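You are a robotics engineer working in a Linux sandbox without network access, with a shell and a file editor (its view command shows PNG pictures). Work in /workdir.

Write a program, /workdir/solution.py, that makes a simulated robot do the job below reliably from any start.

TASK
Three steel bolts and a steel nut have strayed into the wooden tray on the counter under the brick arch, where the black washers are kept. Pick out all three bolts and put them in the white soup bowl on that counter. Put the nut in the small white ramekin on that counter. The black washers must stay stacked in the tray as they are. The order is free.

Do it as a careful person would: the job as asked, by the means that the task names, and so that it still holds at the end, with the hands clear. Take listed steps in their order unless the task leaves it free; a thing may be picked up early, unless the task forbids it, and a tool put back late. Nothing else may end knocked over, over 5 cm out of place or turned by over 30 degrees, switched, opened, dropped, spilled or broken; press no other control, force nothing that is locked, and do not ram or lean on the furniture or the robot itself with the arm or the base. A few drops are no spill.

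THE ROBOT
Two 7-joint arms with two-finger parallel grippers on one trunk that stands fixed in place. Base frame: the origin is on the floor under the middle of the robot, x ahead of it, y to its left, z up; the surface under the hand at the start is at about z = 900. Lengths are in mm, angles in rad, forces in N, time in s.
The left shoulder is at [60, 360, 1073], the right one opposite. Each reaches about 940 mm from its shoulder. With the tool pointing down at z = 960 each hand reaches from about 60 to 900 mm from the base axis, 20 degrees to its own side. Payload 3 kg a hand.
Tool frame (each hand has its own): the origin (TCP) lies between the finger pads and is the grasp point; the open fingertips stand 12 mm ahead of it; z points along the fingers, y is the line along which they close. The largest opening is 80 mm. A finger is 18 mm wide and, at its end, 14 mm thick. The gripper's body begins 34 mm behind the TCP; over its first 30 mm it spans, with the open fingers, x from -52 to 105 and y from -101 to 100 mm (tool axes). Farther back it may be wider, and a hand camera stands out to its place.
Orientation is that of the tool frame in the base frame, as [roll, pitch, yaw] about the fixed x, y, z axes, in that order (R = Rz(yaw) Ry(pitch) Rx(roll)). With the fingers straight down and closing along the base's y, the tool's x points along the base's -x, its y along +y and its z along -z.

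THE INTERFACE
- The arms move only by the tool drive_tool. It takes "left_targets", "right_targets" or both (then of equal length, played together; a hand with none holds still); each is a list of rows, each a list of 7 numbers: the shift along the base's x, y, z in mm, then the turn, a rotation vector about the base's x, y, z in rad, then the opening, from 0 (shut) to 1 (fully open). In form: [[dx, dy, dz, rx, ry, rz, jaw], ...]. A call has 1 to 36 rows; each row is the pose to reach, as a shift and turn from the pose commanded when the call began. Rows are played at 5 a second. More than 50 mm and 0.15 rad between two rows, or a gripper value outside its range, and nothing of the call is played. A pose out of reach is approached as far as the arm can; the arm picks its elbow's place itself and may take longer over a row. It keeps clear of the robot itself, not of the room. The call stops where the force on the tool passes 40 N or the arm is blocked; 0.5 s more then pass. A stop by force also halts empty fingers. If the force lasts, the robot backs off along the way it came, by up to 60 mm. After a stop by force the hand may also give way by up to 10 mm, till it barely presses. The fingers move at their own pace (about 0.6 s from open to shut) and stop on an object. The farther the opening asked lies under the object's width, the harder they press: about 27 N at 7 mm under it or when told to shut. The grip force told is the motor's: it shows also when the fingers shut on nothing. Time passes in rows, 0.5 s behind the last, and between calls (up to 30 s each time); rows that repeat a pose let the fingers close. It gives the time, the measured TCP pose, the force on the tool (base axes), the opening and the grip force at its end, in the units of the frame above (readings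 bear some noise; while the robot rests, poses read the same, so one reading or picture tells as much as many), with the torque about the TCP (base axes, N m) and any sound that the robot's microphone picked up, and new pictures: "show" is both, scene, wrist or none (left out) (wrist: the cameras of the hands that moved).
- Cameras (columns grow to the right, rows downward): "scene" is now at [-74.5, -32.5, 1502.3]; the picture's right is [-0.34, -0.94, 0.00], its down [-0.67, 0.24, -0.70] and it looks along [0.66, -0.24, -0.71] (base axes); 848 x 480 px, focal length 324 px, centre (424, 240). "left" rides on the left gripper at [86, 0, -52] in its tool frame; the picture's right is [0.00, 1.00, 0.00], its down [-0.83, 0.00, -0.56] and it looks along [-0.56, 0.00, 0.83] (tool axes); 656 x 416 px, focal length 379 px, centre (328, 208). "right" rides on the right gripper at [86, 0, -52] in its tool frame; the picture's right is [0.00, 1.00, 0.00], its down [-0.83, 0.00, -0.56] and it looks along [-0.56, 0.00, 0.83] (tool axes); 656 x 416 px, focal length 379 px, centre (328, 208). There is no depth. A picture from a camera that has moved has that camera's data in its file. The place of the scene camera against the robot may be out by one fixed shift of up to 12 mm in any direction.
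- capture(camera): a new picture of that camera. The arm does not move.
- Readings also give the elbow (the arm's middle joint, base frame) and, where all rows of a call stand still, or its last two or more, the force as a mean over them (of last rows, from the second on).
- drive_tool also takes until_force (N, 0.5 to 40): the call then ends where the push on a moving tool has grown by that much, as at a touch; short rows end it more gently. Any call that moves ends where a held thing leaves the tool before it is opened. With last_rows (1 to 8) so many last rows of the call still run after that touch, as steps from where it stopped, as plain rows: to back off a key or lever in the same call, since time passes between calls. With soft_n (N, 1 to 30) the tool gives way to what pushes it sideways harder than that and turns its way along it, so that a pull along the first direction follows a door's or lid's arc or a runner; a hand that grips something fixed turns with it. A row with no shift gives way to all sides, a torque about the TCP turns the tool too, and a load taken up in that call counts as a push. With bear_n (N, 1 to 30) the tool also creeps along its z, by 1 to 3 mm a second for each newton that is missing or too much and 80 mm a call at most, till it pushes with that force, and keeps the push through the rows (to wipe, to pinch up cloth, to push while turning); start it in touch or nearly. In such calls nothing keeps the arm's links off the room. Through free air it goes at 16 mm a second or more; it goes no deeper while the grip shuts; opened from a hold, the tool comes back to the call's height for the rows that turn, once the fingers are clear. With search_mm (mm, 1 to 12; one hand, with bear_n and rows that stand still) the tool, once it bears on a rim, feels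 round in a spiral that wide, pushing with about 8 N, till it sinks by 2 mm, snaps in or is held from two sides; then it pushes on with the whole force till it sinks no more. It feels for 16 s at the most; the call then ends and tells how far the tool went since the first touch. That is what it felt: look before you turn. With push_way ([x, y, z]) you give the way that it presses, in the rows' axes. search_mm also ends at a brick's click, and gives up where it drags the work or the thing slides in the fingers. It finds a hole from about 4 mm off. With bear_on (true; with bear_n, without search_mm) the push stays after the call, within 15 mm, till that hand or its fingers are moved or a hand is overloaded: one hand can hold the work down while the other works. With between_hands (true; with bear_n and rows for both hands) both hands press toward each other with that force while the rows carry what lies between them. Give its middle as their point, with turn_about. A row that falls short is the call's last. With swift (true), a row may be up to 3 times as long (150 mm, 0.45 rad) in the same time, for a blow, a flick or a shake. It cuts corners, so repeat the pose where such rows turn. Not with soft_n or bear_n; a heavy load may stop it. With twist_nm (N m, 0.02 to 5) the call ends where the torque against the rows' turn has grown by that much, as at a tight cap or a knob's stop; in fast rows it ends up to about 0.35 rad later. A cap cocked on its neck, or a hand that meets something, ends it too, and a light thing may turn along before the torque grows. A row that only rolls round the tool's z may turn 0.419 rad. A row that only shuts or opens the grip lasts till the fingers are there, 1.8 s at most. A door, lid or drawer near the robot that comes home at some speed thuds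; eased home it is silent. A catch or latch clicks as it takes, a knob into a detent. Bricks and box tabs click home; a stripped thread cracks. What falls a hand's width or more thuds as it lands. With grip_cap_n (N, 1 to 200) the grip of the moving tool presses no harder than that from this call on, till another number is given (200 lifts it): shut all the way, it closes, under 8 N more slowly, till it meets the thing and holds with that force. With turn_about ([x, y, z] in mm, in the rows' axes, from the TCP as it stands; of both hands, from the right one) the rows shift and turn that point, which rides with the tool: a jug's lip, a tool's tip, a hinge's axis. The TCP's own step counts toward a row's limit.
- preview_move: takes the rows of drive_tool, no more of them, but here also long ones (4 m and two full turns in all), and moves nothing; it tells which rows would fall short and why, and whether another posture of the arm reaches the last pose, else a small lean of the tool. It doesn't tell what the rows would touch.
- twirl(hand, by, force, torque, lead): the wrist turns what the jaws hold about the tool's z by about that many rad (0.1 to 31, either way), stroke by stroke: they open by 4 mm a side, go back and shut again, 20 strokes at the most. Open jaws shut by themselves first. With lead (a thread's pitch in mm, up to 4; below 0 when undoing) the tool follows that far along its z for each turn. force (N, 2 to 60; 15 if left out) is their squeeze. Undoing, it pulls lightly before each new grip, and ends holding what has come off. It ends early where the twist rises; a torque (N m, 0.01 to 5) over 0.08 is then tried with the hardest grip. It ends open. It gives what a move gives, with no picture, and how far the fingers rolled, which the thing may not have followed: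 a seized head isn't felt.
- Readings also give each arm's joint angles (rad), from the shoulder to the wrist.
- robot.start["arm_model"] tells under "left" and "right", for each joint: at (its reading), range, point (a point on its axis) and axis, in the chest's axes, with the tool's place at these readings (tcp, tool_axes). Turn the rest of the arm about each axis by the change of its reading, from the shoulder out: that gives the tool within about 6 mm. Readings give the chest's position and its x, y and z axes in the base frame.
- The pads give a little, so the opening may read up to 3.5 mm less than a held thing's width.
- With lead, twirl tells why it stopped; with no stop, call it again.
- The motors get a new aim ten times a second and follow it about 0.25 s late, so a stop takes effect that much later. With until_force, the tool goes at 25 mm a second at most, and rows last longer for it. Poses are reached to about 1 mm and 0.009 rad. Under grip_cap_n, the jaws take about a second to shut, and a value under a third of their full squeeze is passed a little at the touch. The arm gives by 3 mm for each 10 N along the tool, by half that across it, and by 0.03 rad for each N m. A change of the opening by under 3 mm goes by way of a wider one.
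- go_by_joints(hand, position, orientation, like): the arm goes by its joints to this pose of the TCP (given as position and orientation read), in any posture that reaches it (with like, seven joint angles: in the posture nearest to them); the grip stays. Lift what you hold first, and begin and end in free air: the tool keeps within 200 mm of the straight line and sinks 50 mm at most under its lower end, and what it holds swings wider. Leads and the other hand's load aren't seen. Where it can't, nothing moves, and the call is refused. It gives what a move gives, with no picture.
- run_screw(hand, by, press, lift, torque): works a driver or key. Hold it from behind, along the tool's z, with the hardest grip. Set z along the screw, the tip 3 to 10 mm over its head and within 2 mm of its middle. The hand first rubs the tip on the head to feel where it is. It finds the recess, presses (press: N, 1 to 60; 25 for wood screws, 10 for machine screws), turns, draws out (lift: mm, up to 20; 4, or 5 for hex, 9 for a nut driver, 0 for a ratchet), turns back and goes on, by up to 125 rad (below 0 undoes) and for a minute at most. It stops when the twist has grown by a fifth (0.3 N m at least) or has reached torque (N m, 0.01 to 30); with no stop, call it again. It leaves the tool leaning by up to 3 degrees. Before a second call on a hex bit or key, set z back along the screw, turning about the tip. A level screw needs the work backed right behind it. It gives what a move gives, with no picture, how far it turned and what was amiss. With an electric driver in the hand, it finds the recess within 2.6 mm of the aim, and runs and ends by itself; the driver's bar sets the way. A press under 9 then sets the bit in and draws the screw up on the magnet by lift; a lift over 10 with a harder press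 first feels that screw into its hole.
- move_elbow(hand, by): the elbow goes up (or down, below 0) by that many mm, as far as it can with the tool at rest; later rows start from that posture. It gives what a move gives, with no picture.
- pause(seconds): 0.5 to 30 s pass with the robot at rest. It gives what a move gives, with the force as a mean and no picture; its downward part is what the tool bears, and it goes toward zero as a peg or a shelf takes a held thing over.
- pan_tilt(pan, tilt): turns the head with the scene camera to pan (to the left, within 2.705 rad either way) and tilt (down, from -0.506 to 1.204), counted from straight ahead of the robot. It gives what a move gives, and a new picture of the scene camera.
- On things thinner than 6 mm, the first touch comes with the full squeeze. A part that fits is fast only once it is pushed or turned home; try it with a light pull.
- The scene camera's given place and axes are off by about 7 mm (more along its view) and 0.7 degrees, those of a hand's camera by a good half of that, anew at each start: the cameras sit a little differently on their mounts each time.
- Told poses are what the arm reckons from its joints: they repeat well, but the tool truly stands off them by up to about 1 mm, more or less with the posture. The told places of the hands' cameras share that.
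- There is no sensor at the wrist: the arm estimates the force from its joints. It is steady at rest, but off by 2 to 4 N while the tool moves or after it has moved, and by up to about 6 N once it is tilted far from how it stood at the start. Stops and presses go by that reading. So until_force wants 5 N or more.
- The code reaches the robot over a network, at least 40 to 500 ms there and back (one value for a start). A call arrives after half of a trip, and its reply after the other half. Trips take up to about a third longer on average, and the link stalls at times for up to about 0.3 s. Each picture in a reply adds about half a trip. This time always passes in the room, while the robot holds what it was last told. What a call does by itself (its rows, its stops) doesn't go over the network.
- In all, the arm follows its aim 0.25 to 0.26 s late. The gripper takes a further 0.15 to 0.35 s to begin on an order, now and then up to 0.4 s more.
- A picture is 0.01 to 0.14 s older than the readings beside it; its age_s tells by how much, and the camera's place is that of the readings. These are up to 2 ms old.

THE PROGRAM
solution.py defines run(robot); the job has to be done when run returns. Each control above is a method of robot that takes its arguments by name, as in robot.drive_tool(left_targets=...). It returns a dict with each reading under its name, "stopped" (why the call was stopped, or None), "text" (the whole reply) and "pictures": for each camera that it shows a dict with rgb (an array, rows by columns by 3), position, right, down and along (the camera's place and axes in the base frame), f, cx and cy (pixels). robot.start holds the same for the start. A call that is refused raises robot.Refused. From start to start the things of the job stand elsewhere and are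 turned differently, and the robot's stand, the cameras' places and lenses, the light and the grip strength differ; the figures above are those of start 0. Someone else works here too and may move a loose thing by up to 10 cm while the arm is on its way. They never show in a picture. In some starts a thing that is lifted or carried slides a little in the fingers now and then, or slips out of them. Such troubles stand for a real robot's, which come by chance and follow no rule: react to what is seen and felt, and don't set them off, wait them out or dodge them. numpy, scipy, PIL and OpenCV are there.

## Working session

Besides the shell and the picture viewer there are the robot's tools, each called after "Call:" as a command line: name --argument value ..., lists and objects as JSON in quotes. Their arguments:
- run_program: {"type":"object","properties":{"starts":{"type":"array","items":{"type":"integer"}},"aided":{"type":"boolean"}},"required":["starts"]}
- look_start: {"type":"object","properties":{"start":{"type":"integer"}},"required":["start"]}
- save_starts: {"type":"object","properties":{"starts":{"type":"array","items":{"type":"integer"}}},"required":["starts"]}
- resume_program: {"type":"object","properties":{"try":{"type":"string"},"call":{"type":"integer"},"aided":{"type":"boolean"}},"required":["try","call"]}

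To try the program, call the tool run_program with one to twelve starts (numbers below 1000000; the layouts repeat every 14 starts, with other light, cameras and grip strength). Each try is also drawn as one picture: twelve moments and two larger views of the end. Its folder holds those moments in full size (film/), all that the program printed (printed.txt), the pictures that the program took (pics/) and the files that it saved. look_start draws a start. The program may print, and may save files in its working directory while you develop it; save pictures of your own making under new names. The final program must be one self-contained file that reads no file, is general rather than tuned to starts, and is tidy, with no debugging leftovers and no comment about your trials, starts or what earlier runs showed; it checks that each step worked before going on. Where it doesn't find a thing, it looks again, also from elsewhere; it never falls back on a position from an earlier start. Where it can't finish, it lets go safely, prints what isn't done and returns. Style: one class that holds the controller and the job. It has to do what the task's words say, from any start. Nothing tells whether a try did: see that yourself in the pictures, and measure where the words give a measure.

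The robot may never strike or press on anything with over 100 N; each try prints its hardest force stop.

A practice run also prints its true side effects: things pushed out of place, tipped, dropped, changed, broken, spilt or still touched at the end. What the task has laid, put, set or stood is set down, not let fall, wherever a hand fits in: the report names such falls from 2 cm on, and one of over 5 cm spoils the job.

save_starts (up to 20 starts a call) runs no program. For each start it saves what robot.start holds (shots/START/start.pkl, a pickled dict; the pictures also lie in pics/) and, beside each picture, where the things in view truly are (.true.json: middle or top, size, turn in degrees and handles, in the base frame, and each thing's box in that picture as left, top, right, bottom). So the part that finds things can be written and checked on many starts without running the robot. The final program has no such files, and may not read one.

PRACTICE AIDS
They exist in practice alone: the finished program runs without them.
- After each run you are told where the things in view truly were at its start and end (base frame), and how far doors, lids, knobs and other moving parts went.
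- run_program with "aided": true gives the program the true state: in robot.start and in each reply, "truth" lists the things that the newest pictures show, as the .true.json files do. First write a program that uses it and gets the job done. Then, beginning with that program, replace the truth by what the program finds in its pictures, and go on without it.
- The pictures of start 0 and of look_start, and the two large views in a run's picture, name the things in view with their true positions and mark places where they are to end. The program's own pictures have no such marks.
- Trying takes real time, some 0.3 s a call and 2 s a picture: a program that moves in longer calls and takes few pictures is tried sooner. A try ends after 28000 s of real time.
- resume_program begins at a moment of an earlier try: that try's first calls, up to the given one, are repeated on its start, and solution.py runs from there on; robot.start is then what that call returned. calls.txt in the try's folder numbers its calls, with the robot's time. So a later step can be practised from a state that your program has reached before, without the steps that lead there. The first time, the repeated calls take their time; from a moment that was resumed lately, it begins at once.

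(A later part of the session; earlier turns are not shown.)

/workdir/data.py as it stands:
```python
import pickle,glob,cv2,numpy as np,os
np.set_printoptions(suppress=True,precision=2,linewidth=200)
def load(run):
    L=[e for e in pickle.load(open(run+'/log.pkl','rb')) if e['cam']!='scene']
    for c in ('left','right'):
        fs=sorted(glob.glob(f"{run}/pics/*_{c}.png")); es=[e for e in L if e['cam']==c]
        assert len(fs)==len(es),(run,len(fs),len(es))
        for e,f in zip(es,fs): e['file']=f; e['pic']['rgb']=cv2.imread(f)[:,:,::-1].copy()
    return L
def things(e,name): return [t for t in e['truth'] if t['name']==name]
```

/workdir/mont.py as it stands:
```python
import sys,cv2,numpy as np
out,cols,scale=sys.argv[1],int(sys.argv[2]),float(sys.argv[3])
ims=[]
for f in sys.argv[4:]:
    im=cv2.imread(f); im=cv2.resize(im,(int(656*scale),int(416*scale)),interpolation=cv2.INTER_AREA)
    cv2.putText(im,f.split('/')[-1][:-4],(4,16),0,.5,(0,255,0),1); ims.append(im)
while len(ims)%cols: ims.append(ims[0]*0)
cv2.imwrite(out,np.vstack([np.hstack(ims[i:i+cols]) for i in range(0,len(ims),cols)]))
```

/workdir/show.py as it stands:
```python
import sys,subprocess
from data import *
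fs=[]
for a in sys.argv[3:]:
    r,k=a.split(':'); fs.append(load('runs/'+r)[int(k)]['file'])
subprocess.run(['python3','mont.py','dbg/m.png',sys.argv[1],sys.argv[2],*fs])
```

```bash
        fall = np.maximum(self.lowest(poses, self.hand_points(load.width + 6)) - poses[:, 2], pile)
        cost += fall + pile + 3 * np.maximum(fall - 15, 0)
        best = np.argmin(cost)
        return SimpleNamespace(pose=poses[best] + fall[best] * UP, fall=fall[best], pile=pile[best], cost=cost[best])

    def plan_delivery(self, hand, load):
        """A release in the part's vessel; while more are to come, it keeps off the middle."""
        goal = PARTS[load.part.kind].goal
        offsets = np.array(list(product(np.linspace(-1, 1, 7), repeat=2))) * (18 if goal == "bowl" else 9)
        more = sum(part.kind == load.part.kind and not self.is_home(part) for part in self.parts) > 1
        costs = 0.3 * np.abs(np.linalg.norm(offsets, axis=1) - 18 * more)
        plan = self.plan_release(hand, load, self.places[goal][:2] + offsets, costs)
        return plan if plan and plan.fall < 42 else None

    def plan_relay(self, hand, load):
        """A release on bare counter, where both hands reach."""
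        spots = self.grid((450, -210), (760, 211), 15.0).reshape(-1, 2)
        room = np.min([self.room[self.cell(spots)]] + [self.distance(spots, part.pose) - 30 for part in self.lying()], 0)
        cost = (0.5 * np.maximum(70 - room, 0) + 10 * np.maximum(42 - room, 0) + 0.02 * self.distance(spots, self.pose(hand))
                + 0.3 * np.maximum(self.shared_reach(spots) - 740, 0)
                + sum(0.3 * np.maximum(115 + self.depth_in(shape.goal, spots), 0) for shape in PARTS.values()))
        best = np.argsort(cost)[:20]
        return self.plan_release(hand, load, spots[best], cost[best])

    def shared_reach(self, xy):
        return np.max([self.distance(xy, shoulder) for shoulder in SHOULDERS.values()], 0)

    def plan_route(self, hand, start, end, goal):
        """A pose to pass so that a load keeps off the washers, the wrong vessel and the counter's border."""
        shifts = self.grid((-150, -150), (151, 151), 25.0).reshape(-1, 2)
        vias = (start + end) / 2 + np.pad(shifts, ((0, 0), (0, 4)))
        paths = np.concatenate([np.linspace(start, vias, 15), np.linspace(vias, end, 15)]).swapaxes(0, 1)
        risk = 1 + 0.5 * np.maximum(75 - self.distance(paths, self.washers.place), 0)
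        risk += 0.2 * np.maximum(60 - self.inland[self.cell(paths)], 0)
        risk += sum(2.0 * (self.depth_in(shape.goal, paths) > -25) for shape in PARTS.values() if shape.goal != goal)
        cost = (self.distance(paths[:, 1:], paths[:, :-1]) * risk[:, 1:]).sum(1) + 0.01 * np.linalg.norm(shifts, axis=1)
        cost += 1e3 * (~self.reaches(hand, paths.reshape(-1, 6))).reshape(len(vias), -1).sum(1)
        return vias[np.argmin(cost)]

    def plan_transfer(self, part):
        """The best grip on a part, and whether the part must go by way of the counter."""
        self.map_heights(part)
        options = []
        for hand in HANDS:
            grips = self.plan_grips(hand, part)
            by_pitch = {round(grip.pose[4], 1): grip for grip in reversed(grips)}
            for grip in sorted(by_pitch.values(), key=lambda grip: grip.cost)[:4]:
                delivery = self.plan_delivery(hand, self.in_hand(part, grip.pose, 21 if part.kind == "nut" else 10))
                if delivery:
                    options.append((grip.cost + delivery.cost, grip, False))
            if grips:
                options.append((grips[0].cost + (150 if self.shared_reach(part.pose) < 770 else 45), grips[0], True))
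        return min(options, key=lambda option: option[0])[1:] if options else (None, False)

    def plan_view(self, hand, point, height, yaw, pitch):
        """The pose in reach, near this yaw and pitch, from which the hand's camera looks at a point; or None."""
        yaws, pitches = np.array(list(product(yaw + np.arange(-3.2, 3.3, 0.1), np.arange(0, 1.25, 0.05)))).T
        poses = np.column_stack([np.zeros((len(yaws), 3)), yaws, pitches, np.zeros_like(yaws)])
        camera, sight = self.tool_axes(poses) @ CAMERA, self.tool_axes(poses) @ SIGHT
        poses[:, :3] = [*point[:2], COUNTER] - camera + sight * (height + camera[:, 2:]) / sight[:, 2:]
        cost = np.where(self.reaches(hand, poses), np.abs(yaws - yaw) + 8 * (pitches - pitch) ** 2, np.inf)
        return poses[np.argmin(cost)] if np.isfinite(cost.min()) else None

    # --------------------------------------------------------------- looking

    def look(self, hand):
        view = self.capture(hand)
        self.follow_holders(view)
        if not self.shifted:
            self.follow_parts(view)
        return view

    def look_at(self, point, height, turn=0.0, pitch=0.45):
        """Looks at a point from a height, with the hand in use if that is handy; gives the view, or None."""
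        handy = self.held or self.distance(point, SHOULDERS[self.hand]) < 860
        hand = self.hand if handy else min(HANDS, key=lambda hand: self.distance(point, SHOULDERS[hand]))
        x, y = point[:2] - SHOULDERS[hand][:2]
        pose = self.plan_view(hand, point, height, np.arctan2(y, x) + SIDE[hand] * turn, pitch)
        if pose is None:
            return None
        self.use(hand)
        self.travel(hand, pose, None if self.held else FULL_OPENING)
        return self.look(hand)

    def survey(self):
        """Calibrates the cameras, maps the counter and finds tray, vessels and washers."""
        views = [self.make_view(hand, self.robot.start["pictures"][hand]) for hand in HANDS]
        for stations in SURVEYS:
            for hand, *pose in stations:
                self.move(hand, np.array([*pose, 0]) + COUNTER * UP)
                views.append(self.capture(hand))
            self.calibrate(views)
            self.map_counter(views)
            self.places = {name: self.locate(views, name, AREA) for name in HOLDERS}
            if all(place is not None for place in self.places.values()):
                self.map_room()
                self.washers = self.inspect_tray()
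                return self.washers is not None
        return False

    def inspect_tray(self):
        view = self.look_at(self.places["tray"], 200)
        return view and self.find_washers(view)

    def find_holder(self, name):
        """Finds a holder again that has been moved; what lay in it has gone along."""
        print(f"The {name} is not where it was; looking for it.")
        old, views = self.places[name], []
        for height, turn, pitch in ((200, 0, 0.5), (260, 0.6, 0.3), (330, 0, 0.6), (330, 1.2, 0.3)):
            views += filter(None, [self.look_at(old, height, turn, pitch)])
            new = self.locate(views, name, old[:2] + [[-height], [height]]) if len(views) > 1 else None
            if new is not None:
                for part in self.parts:
                    part.pose[:2] += (new - old)[:2] * (self.depth_in(name, part.pose, old) > 0)
                self.places[name] = new
                self.shifted.discard(name)
                self.map_room()
                if name == "tray":
                    self.washers = self.find_washers(views[-1])
                return True
        return False

    def search(self, part):
        """Looks for a lost part: from several sides where it was last, then further around."""
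        print(f"Looking for a {part.kind}.")
        last = part.pose.copy()
        for height, turn, pitch in ((170, 0, 0.5), (120, 1.4, 0.1), (120, 0, 0.8)):
            self.look_at(last, height, turn, pitch)
            if self.shifted or not part.lost:
                return
        spots = self.grid(AREA[0] + 80 + 40 * (part.attempts % 3), (900, 450), 150.0).reshape(-1, 2)
        spots = spots[self.inland[self.cell(spots)] > 30]
        for spot in spots[np.argsort(self.distance(spots, last))][:8]:
            self.look_at(spot, 180)
            if self.shifted or not part.lost:
                return
        part.attempts += MAX_ATTEMPTS // 2 - 1

    # ------------------------------------------------------------------- job

    def pick(self, part, grip):
        """Looks once more from just above the part and grips it; gives the load, or None."""
        hand, planned = grip.hand, part.pose.copy()
        self.use(hand)
        if not self.travel(hand, grip.pose + 45 * UP, grip.opening):
            part.failed_grips.append(grip.pose)
            return None
        self.look(hand)
        face = PARTS[part.kind].face
        if part.lost or self.shifted or self.distance(self.placed(face, part.pose), self.placed(face, planned)).max() > 6:
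            print(f"The {part.kind} does not lie as planned for; starting over.")
            return None
        target = grip.pose + np.pad((part.pose - planned)[:2], (0, 4))
        self.move(hand, target + 35 * UP)
        self.descend(hand, target, 12 if grip.grounded else 1.6)
        if self.pose(hand)[2] < target[2] + 3:
            self.move(hand, self.at_height(target, self.pose(hand)[2] + 1.6))
            self.set_fingers(hand, 0)
            if self.holding(hand):
                self.held = part
                return self.in_hand(part, self.pose(hand), self.reading[hand + "_width"])
            self.set_fingers(hand, 15)
        print(f"The fingers did not get the {part.kind}; looking again.")
        part.failed_grips.append(target)
        part.lost = True
        return None

    def set_down(self, hand, load, relay):
        """Carries the load to its vessel or to the counter, checks the place from above and lets go down there."""
        goal = PARTS[load.part.kind].goal
        for _ in range(6):
            self.rise(hand)
            if not self.holding(hand) or not all(self.find_holder(name) for name in list(self.shifted)):
                return False
            self.map_heights(load.part)
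            plan = (None if relay else self.plan_delivery(hand, load)) or self.plan_relay(hand, load)
            if plan is None:
                return False
            above, planned = self.at_height(plan.pose, CARRY_LEVEL), self.places[goal]
            if not self.move(hand, self.plan_route(hand, self.pose(hand), above, goal), above, step=30):
                continue
            self.follow_holders(self.capture(hand))
            shift = np.pad((self.places[goal] - planned)[:2], (0, 4))
            if self.shifted or not self.move(hand, above + shift - 5 * UP) or not self.holding(hand):
                continue
            self.descend(hand, plan.pose + shift, 0)
            if self.holding(hand) and self.pose(hand)[2] - plan.pose[2] < max(35 - plan.fall, 4):
                self.set_fingers(hand, self.reading[hand + "_width"] + 7)
                self.note_landing(hand, load, plan.pile - 2)
                return True
        return False

    def note_landing(self, hand, load, pile=0.0):
        """Notes where a part that has left the hand is to be expected; it counts as lost till it is seen there."""
        part, pose = load.part, self.pose(hand)
        middle, frame = pose[:3] + self.tool_axes(pose) @ load.middle, self.tool_axes(pose) @ load.frame
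        height, slope = PARTS[part.kind].rest
        part.pose = np.array([*middle[:2], self.floor(middle) + height + pile, np.arctan2(-frame[0, 1], frame[1, 1]), slope, 0])
        part.lost, self.held = True, None

    def let_go(self, hand, load):
        """Sets the load down on bare counter, or failing that where the hand is."""
        self.map_heights(load.part)
        plan = self.plan_relay(hand, load)
        if plan:
            self.travel(hand, self.at_height(plan.pose, CARRY_LEVEL))
        self.descend(hand, self.at_height(self.pose(hand), COUNTER + FINGERTIP + 3), 0)
        self.set_fingers(hand, self.reading[hand + "_width"] + 7)

    def transfer(self, part):
        grip, relay = self.plan_transfer(part)
        if grip is None:
            print(f"No safe grip on the {part.kind} was found; looking at it again.")
            part.lost = True
            return
        hand, load = grip.hand, self.pick(part, grip)
        if load is None:
            return
        if not self.set_down(hand, load, relay):
            if self.holding(hand):
                self.let_go(hand, load)
            else:
                print(f"The {part.kind} slipped out of the fingers.")
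            self.note_landing(hand, load)
        pose = self.plan_view(hand, part.pose, 110, self.pose(hand)[3], 0.4)
        if pose is not None and self.travel(hand, pose, FULL_OPENING):
            self.look(hand)

    def unfinished(self):
        return [part for part in self.parts if part.lost or not self.is_home(part)]

    def sort_parts(self):
        """Takes parts outside the tray first, then those on the side of the vessels."""
        while all(self.find_holder(name) for name in list(self.shifted)):
            todo = [part for part in self.unfinished() if part.attempts < MAX_ATTEMPTS]
            if not todo:
                return
            part = min(todo, key=lambda part: (part.attempts // 4, self.depth_in("tray", part.pose) > 0,
                                               self.distance(part.pose, self.places["bowl"])))
            if part.lost:
                self.search(part)
            if not part.lost and not self.shifted and not self.is_home(part):
                self.transfer(part)
            part.attempts += 1

    def work(self):
        if not self.survey():
            print("Not done: the tray, the bowl and the ramekin could not all be found; nothing was moved.")
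        else:
            for kind, shape in PARTS.items():
                guess = [*self.places["tray"][:2], self.floor(self.places["tray"]) + shape.rest[0], 0, shape.rest[1], 0]
                self.parts += [SimpleNamespace(kind=kind, pose=np.array(guess), lost=True, attempts=0, failed_grips=[])
                               for _ in range(shape.count)]
            self.look(self.hand)
            self.sort_parts()
            for shape in PARTS.values():
                self.look_at(self.places[shape.goal], 130)
            self.sort_parts()
            self.report(self.inspect_tray())
        for hand in HANDS:
            self.park(hand)

    def report(self, washers):
        faults = [f"a {part.kind} {'was not seen' if part.lost else 'is not'} in the {PARTS[part.kind].goal}"
                  for part in self.unfinished()]
        if not washers or washers.area > 1.5 * self.washers.area or self.distance(washers.place, self.washers.place) > 15:
            faults.append("the washers were not seen to stand as they did")
        print("Not done: " + "; ".join(faults) + "." if faults else "Done: the bolts and the nut are in their vessels.")


def run(robot):
    Sorter(robot).work()
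E
cat > dev_u.py <<'E'
class Logged(Sorter):
    def truth(s,name):
        return [np.array(t['centre']) for t in (s.robot.truth or []) if t['name']==name and 'centre' in t]
    def err(s,name,p):
        T=s.truth(name)
        return min((p[:2]-t[:2] for t in T),key=np.linalg.norm).round(1) if T else None
    def follow_parts(s,view):
        t=time.process_time(); super().follow_parts(view)
        dbg('parts [%d]'%s.robot.n,'%.1fs'%(time.process_time()-t),*[(p.kind[0],'LOST' if p.lost else '',p.pose[:3].round().astype(int),round(p.pose[3],2),s.err(p.kind,p.pose)) for p in s.parts if p.lost or s.shown(view,p)>.6])
    def credible(s,view,si,part):
        r=super().credible(view,si,part)
        if r or si.fit>.42 or not part.lost: dbg('     sight',si.kind,si.pose[:3].round(),'%.2f'%si.fit,bool(r))
        return r
    def refine_place(s,views,name,place):
        r=super().refine_place(views,name,place)
        if r[2]>.15: dbg('     holder',name,r[0].round(2),'fit %.2f seen %.2f'%r[1:],s.err({'tray':'fruit tray','bowl':'soup bowl'}.get(name,name),r[0]))
        return r
    def plan_transfer(s,part):
        t=time.process_time(); p,r=super().plan_transfer(part)
        dbg('choose',part.kind,part.pose.round(2),p and (p.hand,p.pose.round(2),p.opening,round(p.cost,1),p.grounded),'RELAY' if r else '',round(time.process_time()-t,1)); return p,r
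    def plan_release(s,*a):
        r=super().plan_release(*a)
        if s.held and r: dbg('release',r.pose.round(2),'fall %.1f pile %.1f'%(r.fall,r.pile))
        return r
    def find_washers(s,v):
        r=super().find_washers(v); dbg('washers',r.place.round(),r.area,s.err('tap washer',r.place)); return r
def run(robot): dev_run(robot,Logged)
E
python3 - <<'E'
s=open('/workdir/dev_base.py').read()
s=s.replace("def print(*a):\n    dbg('PRINT',*a)","def print(*a):\n    dbg('PRINT',*a); builtins.print(*a)")
s=s.replace("s.truth=rep.get('truth')","s.truth=rep.get('truth') or s.__dict__.get('truth')")
open('/workdir/dev_base.py','w').write(s)
E
cat sol.py dev_base.py dev_u.py > solution.py && python3 -c "import solution; solution.Sorter(type('R',(),{'start':{}}))"
```

```text
(no output)
```

Call:
run_program --starts '[0,5]' --aided true

```text
start 0: the program ran to its end; ended at 317 s after 149 calls; force stops 0; side effects: none; picture: runs/008_start0/film.png
truly, at the start (base frame, mm): bolt middle [782.0, 155.0, 912.0], turned 180.0 degrees; soup bowl middle [782.0, -218.0, 924.0], turned 160.0 degrees; bolt middle [702.0, 35.0, 912.0], turned 180.0 degrees; bolt middle [782.0, 35.0, 912.0], turned 180.0 degrees; nut middle [702.0, 155.0, 911.0], turned -180.0 degrees; ramekin middle [786.0, -386.0, 925.0], turned 95.0 degrees; tap washer middle [742.0, 95.0, 909.0], turned -180.0 degrees; tap washer middle [742.0, 95.0, 915.0], turned 180.0 degrees; tap washer middle [742.0, 95.0, 921.0], turned 180.0 degrees; batter jug middle [659.0, 402.0, 955.0], turned 150.0 degrees; fruit tray middle [742.0, 95.0, 917.0], turned -180.0 degrees
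truly, at the end (base frame, mm): bolt middle [774.0, -200.0, 911.0], turned -167.0 degrees; soup bowl middle [782.0, -218.0, 924.0], turned 160.0 degrees; bolt middle [785.0, -214.0, 911.0], turned -172.0 degrees; bolt middle [781.0, -229.0, 911.0], turned -179.0 degrees; nut middle [785.0, -387.0, 909.0], turned 154.0 degrees; ramekin middle [786.0, -386.0, 925.0], turned 95.0 degrees; tap washer middle [742.0, 95.0, 921.0], turned 180.0 degrees; batter jug middle [659.0, 402.0, 955.0], turned 150.0 degrees
truly, parts that move: wafer iron switch turns from -11 (shut) to 11 (open) degrees: -11 at the start, -11 to -11 on the way, -11 at the end; wafer iron lid turns from 0 (shut) to 92 (open) degrees: -0 at the start, -0 to -0 on the way, -0 at the end; blender dial turns from 0 (shut) to 100 (open) degrees: 0 at the start, 0 to 0 on the way, 0 at the end; air fryer heat knob turns from 0 (shut) to 150 (open) degrees: 0 at the start, 0 to 0 on the way, 0 at the end
The fingers did not get the bolt; looking again.
Looking for a bolt.
The bolt does not lie as planned for; starting over.
Looking for a bolt.
The bolt does not lie as planned for; starting over.
Looking for a bolt.
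The bolt does not lie as planned for; starting over.
The nut slipped out of the fingers.
The bolt does not lie as planned for; starting over.
Looking for a bolt.
The bolt slipped out of the fingers.
Done: the bolts and the nut are in their vessels.

start 5: the program ran to its end; ended at 238 s after 112 calls; force stops 0; side effects: none; picture: runs/008_start5/film.png
truly, at the start (base frame, mm): bolt middle [732.0, 155.0, 912.0], turned 180.0 degrees; soup bowl middle [566.0, -395.0, 924.0], turned 110.0 degrees; bolt middle [652.0, 35.0, 912.0], turned 180.0 degrees; bolt middle [732.0, 35.0, 912.0], turned 180.0 degrees; nut middle [652.0, 155.0, 911.0], turned 180.0 degrees; ramekin middle [802.0, -291.0, 925.0], turned -122.0 degrees; tap washer middle [692.0, 95.0, 909.0], turned 180.0 degrees; tap washer middle [692.0, 95.0, 915.0], turned 180.0 degrees; tap washer middle [692.0, 95.0, 921.0], turned 180.0 degrees; batter jug middle [609.0, 402.0, 955.0], turned 150.0 degrees; fruit tray middle [692.0, 95.0, 917.0], turned 180.0 degrees; wafer iron switch middle [810.0, 332.0, 927.0], turned to -11.0 degrees (shut -11.0, open 11.0)
truly, at the end (base frame, mm): bolt middle [558.0, -392.0, 911.0], turned 174.0 degrees; soup bowl middle [566.0, -395.0, 924.0], turned 110.0 degrees; bolt middle [566.0, -377.0, 911.0], turned 178.0 degrees; bolt middle [561.0, -409.0, 911.0], turned 163.0 degrees; nut middle [802.0, -292.0, 909.0], turned 167.0 degrees; ramekin middle [802.0, -291.0, 925.0], turned -122.0 degrees; tap washer middle [692.0, 95.0, 921.0], turned 180.0 degrees; batter jug middle [609.0, 402.0, 955.0], turned 150.0 degrees; air fryer heat knob middle [830.0, -813.0, 1135.0], turned to 0.0 degrees (shut 0.0, open 150.0); blender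 lid middle [950.0, -585.0, 1267.0], turned -118.0 degrees; blender dial middle [870.0, -543.0, 987.0], turned to 0.0 degrees (shut 0.0, open 100.0)
truly, parts that move: wafer iron switch turns from -11 (shut) to 11 (open) degrees: -11 at the start, -11 to -11 on the way, -11 at the end; wafer iron lid turns from 0 (shut) to 92 (open) degrees: -0 at the start, -0 to -0 on the way, -0 at the end; blender dial turns from 0 (shut) to 100 (open) degrees: 0 at the start, 0 to 0 on the way, 0 at the end; air fryer heat knob turns from 0 (shut) to 150 (open) degrees: 0 at the start, 0 to 0 on the way, 0 at the end
The bolt slipped out of the fingers.
Done: the bolts and the nut are in their vessels.
```

```bash
cd /workdir && cut -c1-230 runs/008_start0/debug.txt | sed -n 12,190p
```

```text
     holder bowl [ 782. -218.    0.] fit 0.82 seen 5.45 [0. 0.]
     holder ramekin [ 786. -387.    0.] fit 0.73 seen 4.31 [ 0. -1.]
   [21 t=46.2] r 9 [519.5, -540.6, 1260.9] [-3.14, -0.199, -0.504] [2.1, 1.0, 2.2] 80.1 0.1 
   [22 t=48.3] l 7 [710.8, 106.7, 1099.3] [-3.138, -0.447, -0.37] [3.0, 2.7, 1.0] 80.1 0.0 
     holder tray [744.  96.   0.] fit 0.77 seen 0.89 [2. 1.]
parts [23] 0.0s
washers [743.  95.] 373 [1. 0.]
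     holder tray [744.  96.   0.] fit 0.77 seen 0.89 [2. 1.]
     sight bolt [702.  35. 912.] 0.81 True
     sight bolt [783. 155. 912.] 0.79 True
     sight bolt [783.  35. 912.] 0.78 True
     sight nut [704. 155. 911.] 0.91 True
parts [24] 2.9s ('b', '', ([702,  35, 912]), (-0.01), ([0.5, 0.4])) ('b', '', ([783, 155, 912]), (-0.01), ([1.2, 0.1])) ('b', '', ([783,  35, 912]), (-0.0), ([ 0.6, -0.4])) ('n', '', ([704, 155, 911]), (-0.03), ([1.6, 0.3]))
choose bolt [782.65  34.61 912.3   -0.     0.07   0.  ] ('right', ([785.25,  34.59, 921.55,  -0.  ,   0.2 ,   0.  ]), 36, (7.4), np.True_)  2.3
   [25 t=58.5] l 15 [520.1, 540.7, 1260.5] [3.136, -0.2, 0.498] [3.1, 2.6, 1.7] 80.1 0.0 
   [26 t=63.2] r 20 [784.7, 34.6, 966.1] [3.132, -0.202, -0.005] [2.0, -0.5, 0.5] 36.0 0.0 
     holder tray [742.5  94.5   0. ] fit 0.53 seen 0.26 [ 0.5 -0.5]
     sight bolt [782.  34. 912.] 0.71 True
parts [27] 0.0s ('b', '', ([782,  34, 912]), (-0.0), ([-0.5, -0.9]))
   [28 t=64.8] r 2 [784.2, 34.0, 956.9] [-3.138, -0.197, -0.007] [0.4, -0.4, 0.6] 36.0 0.2 
   [29 t=66.9] r 7 [784.0, 34.2, 927.1] [3.141, -0.206, 0.002] [0.6, -1.9, 0.4] 36.0 0.1 
   [30 t=69.0] r 10 [784.6, 34.0, 919.2] [-3.138, -0.197, 0.0] [0.2, 0.1, 1.5] 36.0 0.0 stopped in row 7 (right hand): TOUCH
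   [31 t=70.1] r 2 [783.6, 34.4, 920.7] [3.141, -0.204, -0.007] [-0.1, -0.7, -0.6] 36.0 0.1 
   [32 t=71.8] r 3 [783.6, 34.4, 920.7] [3.141, -0.204, -0.007] [-0.3, -1.8, -0.8] 8.8 26.7 
   [33 t=73.4] r 5 [783.7, 34.1, 976.2] [3.141, -0.204, -0.007] [1.3, -1.0, 0.2] 8.8 27.0 
release [ 784.1  -229.73  921.83    0.      0.2     0.  ] fall 2.1 pile 2.1
   [34 t=77.1] r 11 [784.1, -229.7, 976.0] [3.14, -0.197, 0.002] [-0.1, -0.5, -0.1] 8.4 27.1 
     holder bowl [ 781. -219.    0.] fit 0.73 seen 0.70 [-1. -1.]
   [36 t=78.5] r 2 [783.1, -230.9, 970.3] [3.14, -0.197, 0.002] [1.0, -0.5, 0.9] 8.4 26.9 
   [37 t=81.2] r 10 [782.8, -230.6, 928.7] [-3.135, -0.201, -0.009] [1.0, -2.4, 0.2] 8.4 26.9 
   [38 t=82.8] r 5 [783.5, -230.7, 920.9] [3.136, -0.206, 0.003] [0.1, -0.8, 0.5] 8.4 26.6 
   [39 t=84.3] r 3 [783.5, -230.7, 921.0] [3.136, -0.206, 0.003] [-0.1, -0.5, 0.4] 15.4 0.1 
   [40 t=86.0] r 5 [783.1, -230.8, 976.4] [3.136, -0.206, 0.003] [0.2, -1.8, 2.2] 15.4 0.2 
   [41 t=87.5] r 4 [746.7, -230.6, 1009.6] [-3.14, -0.396, 0.004] [1.4, -0.9, 1.5] 79.4 0.0 
     holder bowl [ 782. -219.    0.] fit 0.72 seen 0.74 [ 0. -1.]
     holder ramekin [ 786. -387.    0.] fit 0.65 seen 0.27 [ 0. -1.]
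     sight bolt [ 781. -230.  911.] 0.51 True
parts [42] 2.3s ('b', '', ([ 781, -230,  911]), (0.02), ([-0.2, -1.6]))
choose bolt [702.46  35.37 912.3   -0.01   0.07   0.  ] ('right', ([706.45,  35.33, 920.  ,  -0.01,   0.  ,   0.  ]), 36, (1.3), np.True_)  3.2
   [43 t=96.0] r 10 [706.6, 34.9, 965.8] [3.14, 0.0, -0.007] [1.5, -0.4, 0.2] 36.4 0.0 
     holder tray [742.5  96.    0. ] fit 0.64 seen 0.20 [0.5 1. ]
     sight bolt [702.  34. 912.] 0.64 True
parts [44] 0.0s ('b', '', ([702,  34, 912]), (0.0), ([-0.4, -0.5]))
   [45 t=97.6] r 2 [705.5, 34.8, 954.9] [3.14, -0.001, -0.007] [1.3, -1.2, 1.2] 36.4 0.0 
   [46 t=99.7] r 7 [705.8, 34.5, 925.6] [3.14, 0.0, -0.015] [0.7, 0.2, 3.0] 36.4 0.1 
   [47 t=101.7] r 10 [705.7, 34.0, 917.9] [3.14, 0.0, -0.015] [1.2, -1.3, 2.3] 36.4 0.0 stopped in row 7 (right hand): TOUCH
   [48 t=102.8] r 2 [705.6, 34.9, 919.6] [-3.135, -0.004, -0.007] [1.3, -1.3, 0.4] 36.4 0.0 
   [49 t=104.6] r 3 [705.6, 34.8, 919.5] [-3.135, -0.004, -0.007] [1.1, -0.7, 1.0] 0.0 19.1 
   [50 t=106.3] r 3 [705.6, 34.8, 919.5] [-3.135, -0.004, -0.007] [1.1, -0.5, 0.9] 15.0 0.1 
PRINT The fingers did not get the bolt; looking again.
PRINT Looking for a bolt.
   [51 t=108.0] r 5 [705.7, 35.3, 975.8] [-3.135, -0.004, -0.007] [1.4, -0.3, 0.3] 15.0 0.2 
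   [52 t=110.9] r 11 [663.1, 10.5, 1070.0] [3.138, -0.499, 0.552] [1.2, -0.9, 1.9] 80.1 0.1 
     holder tray [742.5  94.5   0. ] fit 0.79 seen 0.57 [ 0.5 -0.5]
     holder bowl [ 782. -219.    0.] fit 0.91 seen 0.17 [ 0. -1.]
     sight nut [702. 154. 911.] 0.91 True
     sight bolt [683.  83. 912.] 0.68 True
parts [53] 2.3s ('b', '', ([683,  83, 912]), (0.36), ([-0.1, -0.8])) ('n', '', ([702, 154, 911]), (-0.04), ([-0.1, -1.2]))
choose bolt [682.91  83.18 912.3    0.36   0.07   0.  ] ('right', ([686.65,  84.57, 920.  ,   0.36,   0.  ,   0.  ]), 36, (2.0), np.True_)  2.6
   [54 t=118.7] r 9 [686.7, 84.8, 965.0] [-3.138, 0.007, 0.356] [1.3, -2.0, 0.2] 35.7 0.1 
     sight bolt [683.  84. 912.] 0.44 False
     sight nut [702. 154. 911.] 0.89 True
     sight bolt [682.  84. 912.] 0.44 False
     sight bolt [683.  84. 912.] 0.43 False
parts [55] 2.7s ('b', 'LOST', ([683,  83, 912]), (0.36), ([-0.1, -0.8])) ('n', '', ([702, 154, 911]), (-0.0), ([-0.5, -0.7]))
PRINT The bolt does not lie as planned for; starting over.
PRINT Looking for a bolt.
   [56 t=123.0] r 2 [686.9, 84.7, 975.7] [-3.138, 0.007, 0.358] [1.0, -1.6, 1.2] 35.7 0.0 
   [57 t=125.5] r 9 [647.0, 57.5, 1070.2] [3.141, -0.503, 0.616] [0.0, 1.0, 0.1] 80.1 0.0 
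     holder tray [742.5  94.5   0. ] fit 0.77 seen 0.60 [ 0.5 -0.5]
     sight nut [702. 154. 911.] 0.90 True
     sight bolt [683.  83. 912.] 0.76 True
parts [58] 2.0s ('b', '', ([683,  83, 912]), (0.35), ([-0.3, -0.5])) ('n', '', ([702, 154, 911]), (0.0), ([-0.4, -0.6]))
choose bolt [682.66  83.48 912.3    0.35   0.07   0.  ] ('right', ([686.4 ,  84.86, 920.  ,   0.35,   0.  ,   0.  ]), 36, (2.0), np.True_)  2.2
   [59 t=132.9] r 10 [686.5, 84.5, 964.5] [-3.142, 0.0, 0.352] [0.8, -2.4, 1.3] 36.0 0.0 
     sight bolt [683.  84. 912.] 0.47 False
     sight nut [701. 154. 911.] 0.88 True
     sight bolt [683.  84. 912.] 0.47 False
     sight bolt [683.  84. 912.] 0.46 False
parts [60] 1.7s ('b', 'LOST', ([683,  83, 912]), (0.35), ([-0.3, -0.5])) ('n', '', ([701, 154, 911]), (0.0), ([-0.6, -0.6]))
PRINT The bolt does not lie as planned for; starting over.
PRINT Looking for a bolt.
   [61 t=136.2] r 2 [686.3, 84.3, 976.9] [-3.142, -0.002, 0.352] [0.3, -0.7, 0.9] 36.0 0.0 
   [62 t=138.7] r 9 [646.2, 57.6, 1069.8] [3.14, -0.501, 0.618] [0.9, -2.0, 0.5] 80.1 0.2 
     holder tray [742.5  94.5   0. ] fit 0.78 seen 0.60 [ 0.5 -0.5]
     sight nut [702. 154. 911.] 0.89 True
     sight bolt [683.  83. 912.] 0.72 True
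parts [63] 2.7s ('b', '', ([683,  83, 912]), (0.35), ([-0.1, -0.7])) ('n', '', ([702, 154, 911]), (-0.1), ([-0.1, -1.3]))
choose bolt [682.87  83.34 912.3    0.35   0.07   0.  ] ('right', ([686.62,  84.7 , 920.  ,   0.35,   0.  ,   0.  ]), 36, (2.0), np.True_)  2.3
   [64 t=146.8] r 10 [686.4, 85.4, 965.1] [-3.138, -0.002, 0.348] [1.7, -1.9, 1.4] 36.0 0.1 
     sight bolt [683.  84. 912.] 0.48 False
     sight nut [702. 154. 911.] 0.87 True
     sight bolt [683.  84. 912.] 0.48 False
     sight bolt [683.  84. 912.] 0.48 False
parts [65] 1.6s ('b', 'LOST', ([683,  83, 912]), (0.35), ([-0.1, -0.7])) ('n', '', ([702, 154, 911]), (-0.03), ([-0.3, -0.7]))
PRINT The bolt does not lie as planned for; starting over.
choose bolt [783.2  155.1  912.3   -0.01   0.07   0.  ] ('right', ([770.58, 155.17, 922.99,  -0.01,   0.6 ,   0.  ]), 36, (26.3), np.True_)  1.9
   [66 t=151.9] r 2 [686.4, 85.2, 976.0] [-3.136, -0.002, 0.348] [0.5, -0.3, 1.3] 36.0 0.1 
   [67 t=154.6] r 10 [770.6, 155.4, 967.6] [3.136, -0.594, -0.002] [0.7, -1.6, 1.4] 36.0 0.1 
     holder tray [741.  93.   0.] fit 0.79 seen 0.28 [-1. -2.]
     sight bolt [782. 154. 912.] 0.80 True
     sight bolt [782. 154. 912.] 0.80 False
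parts [68] 1.9s ('b', 'LOST', ([683,  83, 912]), (0.35), ([-0.1, -0.7])) ('b', '', ([782, 154, 912]), (0.0), ([-0.3, -0.8]))
   [69 t=158.0] r 2 [769.5, 154.0, 957.9] [-3.142, -0.603, -0.006] [0.7, 0.0, 3.1] 36.0 0.0 
   [70 t=160.1] r 7 [768.8, 154.5, 929.0] [-3.138, -0.595, -0.009] [2.0, -1.3, 2.2] 36.0 0.1 
   [71 t=162.5] r 11 [768.8, 154.8, 920.6] [-3.14, -0.604, -0.007] [0.6, -2.0, 1.1] 36.0 0.1 stopped in row 8 (right hand): TOUCH
   [72 t=163.7] r 2 [769.2, 153.4, 922.2] [3.141, -0.604, -0.007] [0.6, -0.2, 0.5] 36.0 0.2 
   [73 t=165.6] r 3 [769.4, 153.6, 922.0] [3.136, -0.596, -0.002] [0.5, -0.8, 0.9] 8.8 26.9 
   [74 t=167.3] r 5 [769.7, 153.7, 975.6] [3.136, -0.596, -0.002] [0.5, -0.8, 0.5] 8.8 27.1 
release [ 759.8  -207.7   930.63    0.      0.4     0.  ] fall 7.4 pile 7.4
   [75 t=171.3] r 15 [759.6, -208.0, 976.4] [3.142, -0.402, 0.0] [0.6, 0.0, 0.8] 8.8 27.0 
     holder bowl [ 781. -219.    0.] fit 0.62 seen 0.57 [-1. -1.]
   [77 t=172.8] r 2 [759.7, -207.3, 971.4] [-3.14, -0.402, 0.0] [-0.4, -0.6, 1.3] 8.8 26.8 
   [78 t=175.1] r 8 [760.1, -207.7, 936.4] [3.142, -0.402, 0.0] [0.5, 0.6, 2.3] 8.8 26.9 
   [79 t=176.5] r 4 [759.7, -207.8, 930.5] [3.142, -0.402, 0.0] [1.7, -1.1, 1.4] 8.8 26.8 
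   [80 t=178.2] r 3 [759.8, -207.8, 930.6] [-3.138, -0.393, -0.002] [0.9, -0.9, 1.8] 15.7 0.0 
   [81 t=179.9] r 5 [759.5, -207.9, 975.7] [-3.138, -0.393, -0.002] [0.2, -1.1, 1.1] 15.7 0.0 
   [82 t=181.3] r 4 [734.5, -207.3, 1010.1] [3.137, -0.401, 0.002] [-0.3, -1.7, 0.6] 79.4 0.1 
     holder bowl [ 782. -219.    0.] fit 0.76 seen 0.70 [ 0. -1.]
     sight bolt [ 781. -230.  911.] 0.51 True
     sight bolt [ 774. -208.  911.] 0.62 True
     sight bolt [ 775. -208.  917.] 0.56 False
     sight bolt [ 781. -230.  911.] 0.51 False
     sight bolt [ 782. -215.  911.] 0.42 False
parts [83] 1.9s ('b', 'LOST', ([683,  83, 912]), (0.35), ([-0.1, -0.7])) ('b', '', ([ 774, -208,  911]), (0.03), ([-0.1, -1.7])) ('b', '', ([ 781, -230,  911]), (0.01), ([-0.2, -1.7]))
choose nut [701.65 154.26 911.    -0.03   1.57   0.  ] ('right', ([703.88, 155.46, 921.55,   0.49,   0.2 ,   0.  ]), (47.0), (12.7), np.True_)  1.9
   [84 t=188.8] r 12 [704.1, 156.1, 966.4] [-3.138, -0.201, 0.494] [0.6, -1.7, 1.6] 46.5 0.1 
     sight nut [702. 154. 911.] 0.87 True
parts [85] 1.7s ('b', 'LOST', ([683,  83, 912]), (0.35), ([-0.1, -0.7])) ('n', '', ([702, 154, 911]), (-0.0), ([-0.3, -0.8]))
   [86 t=192.1] r 2 [703.9, 155.6, 956.4] [3.138, -0.204, 0.496] [1.4, -1.5, 1.5] 46.5 0.0 
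   [87 t=194.1] r 7 [704.4, 155.7, 927.6] [-3.14, -0.197, 0.494] [0.5, -1.4, 2.4] 46.5 0.0 
   [88 t=196.6] r 11 [704.0, 155.4, 919.1] [-3.14, -0.197, 0.494] [0.5, -2.9, 1.5] 46.5 0.0 stopped in row 9 (right hand): TOUCH
   [89 t=197.7] r 2 [703.7, 155.2, 920.4] [3.138, -0.203, 0.496] [1.3, -1.7, 0.8] 46.5 0.0 
   [90 t=199.6] r 3 [703.7, 155.2, 920.4] [3.138, -0.203, 0.496] [1.3, -2.2, 0.7] 20.3 27.0 
   [91 t=201.2] r 5 [703.7, 154.9, 975.9] [3.138, -0.203, 0.496] [0.2, -0.7, 2.3] 0.0 19.8 
PRINT The nut slipped out of the fingers.
   [92 t=202.7] r 4 [671.1, 137.0, 1010.4] [-3.133, -0.4, 0.489] [0.9, -0.4, 1.5] 79.4 0.0 
     holder tray [747.  93.   0.] fit 0.79 seen 0.28 [ 5. -2.]
     sight bolt [683.  83. 912.] 0.74 True
     sight nut [727. 140. 911.] 0.91 True
parts [93] 2.4s ('b', '', ([683,  83, 912]), (0.35), ([-0.1, -0.6])) ('n', '', ([727, 140, 911]), (-0.1), ([ 0.2, -1.1]))
choose nut [727.18 139.9  911.    -0.1    1.57   0.  ] ('right', ([725.15, 139.54, 922.12,   0.17,   0.3 ,   0.  ]), (30.5), (29.0), np.True_)  1.9
   [94 t=209.5] r 6 [724.7, 139.7, 967.2] [3.14, -0.298, 0.175] [0.3, -0.5, 0.7] 30.8 0.0 
     sight nut [727. 140. 911.] 0.88 True
parts [95] 0.0s ('n', '', ([727, 140, 911]), (-0.12), ([-0. , -0.9]))
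   [96 t=211.1] r 2 [725.5, 139.8, 957.2] [3.14, -0.298, 0.175] [1.8, -1.3, 0.5] 30.8 0.0 
   [97 t=213.1] r 7 [724.8, 140.0, 927.9] [3.14, -0.298, 0.175] [1.0, -1.0, 2.0] 30.8 0.1 
   [98 t=215.4] r 10 [724.6, 140.2, 919.8] [3.141, -0.309, 0.175] [0.6, 0.1, 1.1] 30.8 0.0 stopped in row 8 (right hand): TOUCH
   [99 t=216.5] r 2 [724.8, 138.9, 921.1] [3.136, -0.297, 0.176] [1.6, -0.6, 0.3] 30.8 0.0 
   [100 t=218.1] r 3 [724.9, 138.9, 921.2] [3.136, -0.297, 0.176] [1.1, 0.0, 0.2] 19.9 26.6 
   [101 t=219.8] r 5 [724.9, 139.1, 975.5] [3.136, -0.297, 0.176] [0.9, -0.9, 0.3] 19.9 27.0 
release [ 786.94 -387.79  930.      0.15    0.      0.  ] fall 10.6 pile 5.1
   [102 t=225.4] r 23 [787.3, -388.2, 976.5] [-3.14, 0.002, 0.145] [1.7, -1.8, 2.1] 19.9 27.1 
     holder ramekin [ 785. -387.    0.] fit 0.75 seen 0.61 [-1. -1.]
   [104 t=226.8] r 2 [785.7, -387.2, 971.3] [-3.14, 0.002, 0.154] [0.3, -1.7, 0.7] 19.9 26.5 
   [105 t=229.3] r 9 [785.2, -388.0, 934.8] [-3.14, 0.002, 0.154] [0.0, -1.8, 0.8] 19.9 27.4 
   [106 t=230.8] r 4 [786.3, -387.7, 930.7] [3.14, -0.005, 0.145] [0.3, -2.0, 1.2] 19.9 27.3 
   [107 t=232.4] r 3 [786.4, -387.6, 930.8] [3.14, -0.005, 0.145] [-0.1, -1.6, 1.6] 26.9 0.1 
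   [108 t=234.1] r 5 [786.0, -387.5, 976.5] [3.14, -0.007, 0.145] [1.4, -0.7, -0.2] 26.9 0.1 
   [109 t=235.8] r 5 [761.3, -390.7, 1009.9] [-3.138, -0.3, 0.148] [1.5, -1.0, 1.4] 80.1 0.1 
     holder bowl [ 782. -218.    0.] fit 0.93 seen 0.29 [0. 0.]
     holder ramekin [ 785. -387.    0.] fit 0.83 seen 1.00 [-1. -1.]
     sight nut [ 784. -388.  909.] 0.89 True
parts [110] 0.6s ('n', '', ([ 784, -388,  909]), (0.63), ([-0.8, -1. ]))
choose bolt [682.93  83.4  912.3    0.35   0.07   0.  ] ('right', ([686.69,  84.75, 920.  ,   0.35,   0.  ,   0.  ]), 36, (2.0), np.True_)  2.0
   [111 t=242.6] r 16 [686.6, 84.5, 964.1] [3.136, 0.0, 0.345] [1.2, -1.5, 1.5] 36.0 0.0 
     sight bolt [682.  84. 912.] 0.43 False
     sight bolt [682.  84. 912.] 0.44 False
     sight bolt [682.  84. 912.] 0.44 False
parts [112] 1.7s ('b', 'LOST', ([683,  83, 912]), (0.35), ([-0.1, -0.6]))
PRINT The bolt does not lie as planned for; starting over.
PRINT Looking for a bolt.
   [113 t=245.9] r 2 [686.9, 84.2, 976.6] [3.136, 0.0, 0.345] [1.0, -1.3, 1.2] 36.0 0.0 
   [114 t=248.4] r 9 [646.5, 57.6, 1069.7] [-3.138, -0.501, 0.619] [0.1, -1.3, -0.3] 80.1 0.0 
     holder tray [742.5  94.5   0. ] fit 0.78 seen 0.59 [ 0.5 -0.5]
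     sight bolt [683.  83. 912.] 0.74 True
parts [115] 1.9s ('b', '', ([683,  83, 912]), (0.35), ([-0.3, -0.7]))
choose bolt [682.72  83.34 912.3    0.35   0.07   0.  ] ('right', ([686.46,  84.72, 920.  ,   0.35,   0.  ,   0.  ]), 36, (2.0), np.True_)  2.4
   [116 t=255.8] r 10 [686.4, 85.2, 964.6] [-3.141, 0.004, 0.356] [1.6, 0.5, 2.1] 36.8 0.0 
```

```bash
cd /workdir && cut -c1-230 runs/008_start0/debug.txt | grep -B7 -A8 "bolt slipped"; echo; cut -c1-230 runs/008_start5/debug.txt | grep -B5 -A8 "slipped"; ls runs/008_start0/pics/*.png | tr '\n' ' ' | sed 's/runs.008_start0.pics.//g'; python3 show.py 3 .75 008_start0:14 008_start0:15 008_start0:16 008_start0:18 008_start0:24 008_start0:26
```

```text
parts [117] 0.0s ('b', '', ([683,  84, 912]), (0.36), ([-0.1,  0. ]))
   [118 t=257.4] r 2 [686.8, 85.2, 956.0] [-3.142, 0.003, 0.347] [0.4, -1.5, 1.4] 36.8 0.0 
   [119 t=259.6] r 8 [687.1, 85.4, 925.9] [-3.141, -0.008, 0.356] [-0.6, -0.8, 1.7] 36.8 0.0 
   [120 t=261.7] r 10 [686.7, 85.3, 917.8] [3.14, -0.003, 0.356] [0.5, -2.6, 1.4] 36.4 0.1 stopped in row 7 (right hand): TOUCH
   [121 t=262.8] r 2 [686.4, 85.7, 919.4] [-3.138, 0.003, 0.347] [1.3, -1.0, 0.3] 36.8 0.1 
   [122 t=265.0] r 3 [686.5, 85.7, 919.5] [-3.138, 0.003, 0.347] [0.6, -0.6, 0.3] 8.8 27.0 
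   [123 t=267.1] r 5 [686.7, 85.9, 975.6] [-3.138, 0.003, 0.347] [1.5, -2.0, 1.5] 0.0 21.4 stopped in row 5 (right hand): the held thing left the tool
PRINT The bolt slipped out of the fingers.
   [124 t=269.0] r 6 [649.7, 72.3, 1010.3] [-3.142, -0.398, 0.353] [0.8, -2.2, 1.2] 79.8 0.0 
     holder tray [747.    96.     0.02] fit 0.78 seen 0.34 [5. 1.]
     sight bolt [680.  95. 912.] 0.70 True
parts [125] 1.8s ('b', '', ([680,  95, 912]), (0.83), ([-0.8, -0.9]))
choose bolt [680.22  95.13 912.3    0.83   0.07   0.  ] ('right', ([689.63, 105.46, 921.  ,   0.83,   0.  ,   0.  ]), 26, (12.5), np.True_)  2.1
   [126 t=276.1] r 10 [689.9, 105.3, 965.2] [-3.14, 0.0, 0.827] [0.0, -2.1, 2.5] 25.5 0.1 
     sight bolt [680.  96. 912.] 0.59 True
parts [127] 0.1s ('b', '', ([680,  96, 912]), (0.83), ([-1.1, -0.5]))

   [48 t=105.2] r 2 [734.7, 34.2, 919.7] [3.14, -0.005, 0.005] [0.6, -0.3, -0.2] 36.3 0.0 
   [49 t=106.9] r 3 [734.9, 33.8, 920.3] [3.137, 0.001, 0.005] [0.5, -0.3, 0.7] 8.6 38.0 
   [50 t=108.5] r 5 [734.9, 34.3, 975.7] [3.137, 0.001, 0.005] [0.9, 0.8, 1.4] 8.6 37.8 
release [ 569.03 -414.03  927.35    0.      0.1     0.  ] fall 7.7 pile 5.5
   [51 t=111.9] r 17 [648.4, -200.9, 976.1] [-3.14, -0.058, 0.002] [0.8, -0.2, 1.5] 0.0 28.2 stopped in row 10 (right hand): the held thing left the tool
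PRINT The bolt slipped out of the fingers.
   [52 t=113.5] r 5 [609.4, -196.4, 1009.5] [3.138, -0.394, 0.004] [-1.0, -0.4, 0.6] 79.6 0.2 
     sight bolt [ 679. -102.  906.] 0.80 True
parts [53] 2.3s ('b', '', ([ 679, -102,  906]), (1.51), ([-0.6,  0.2]))
choose bolt [ 679.42 -101.76  906.3     1.51    0.07    0.  ] ('right', ([679.67, -97.78, 914.  ,  -1.63,   0.  ,   0.  ]), 36, (4.5), np.True_)  3.4
   [54 t=124.3] r 20 [680.4, -98.0, 958.9] [-3.14, -0.006, -1.637] [0.5, -0.7, 1.7] 35.7 0.0 
     sight bolt [ 679. -102.  906.] 0.64 True
parts [55] 0.1s ('b', '', ([ 679, -102,  906]), (1.51), ([-0.9,  0.3]))
   [56 t=125.7] r 2 [679.2, -97.7, 949.0] [-3.138, 0.004, -1.637] [0.3, -0.9, 1.4] 35.7 0.0 
000_left.png 000_right.png 000_scene.png 002_left.png 005_left.png 007_left.png 010_right.png 012_right.png 015_right.png 017_right.png 020_right.png 022_left.png 025_left.png 029_left.png 030_left.png 034_right.png 045_right.png 053_right.png 056_right.png 067_right.png 070_right.png 074_right.png 077_right.png 080_right.png 083_right.png 087_right.png 096_right.png 104_right.png 107_right.png 116_right.png 118_right.png 128_right.png 135_right.png 138_right.png 141_right.png 144_right.png 152_right.png 155_right.png 164_right.png 171_right.png 173_right.png 176_right.png 178_right.png 
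```

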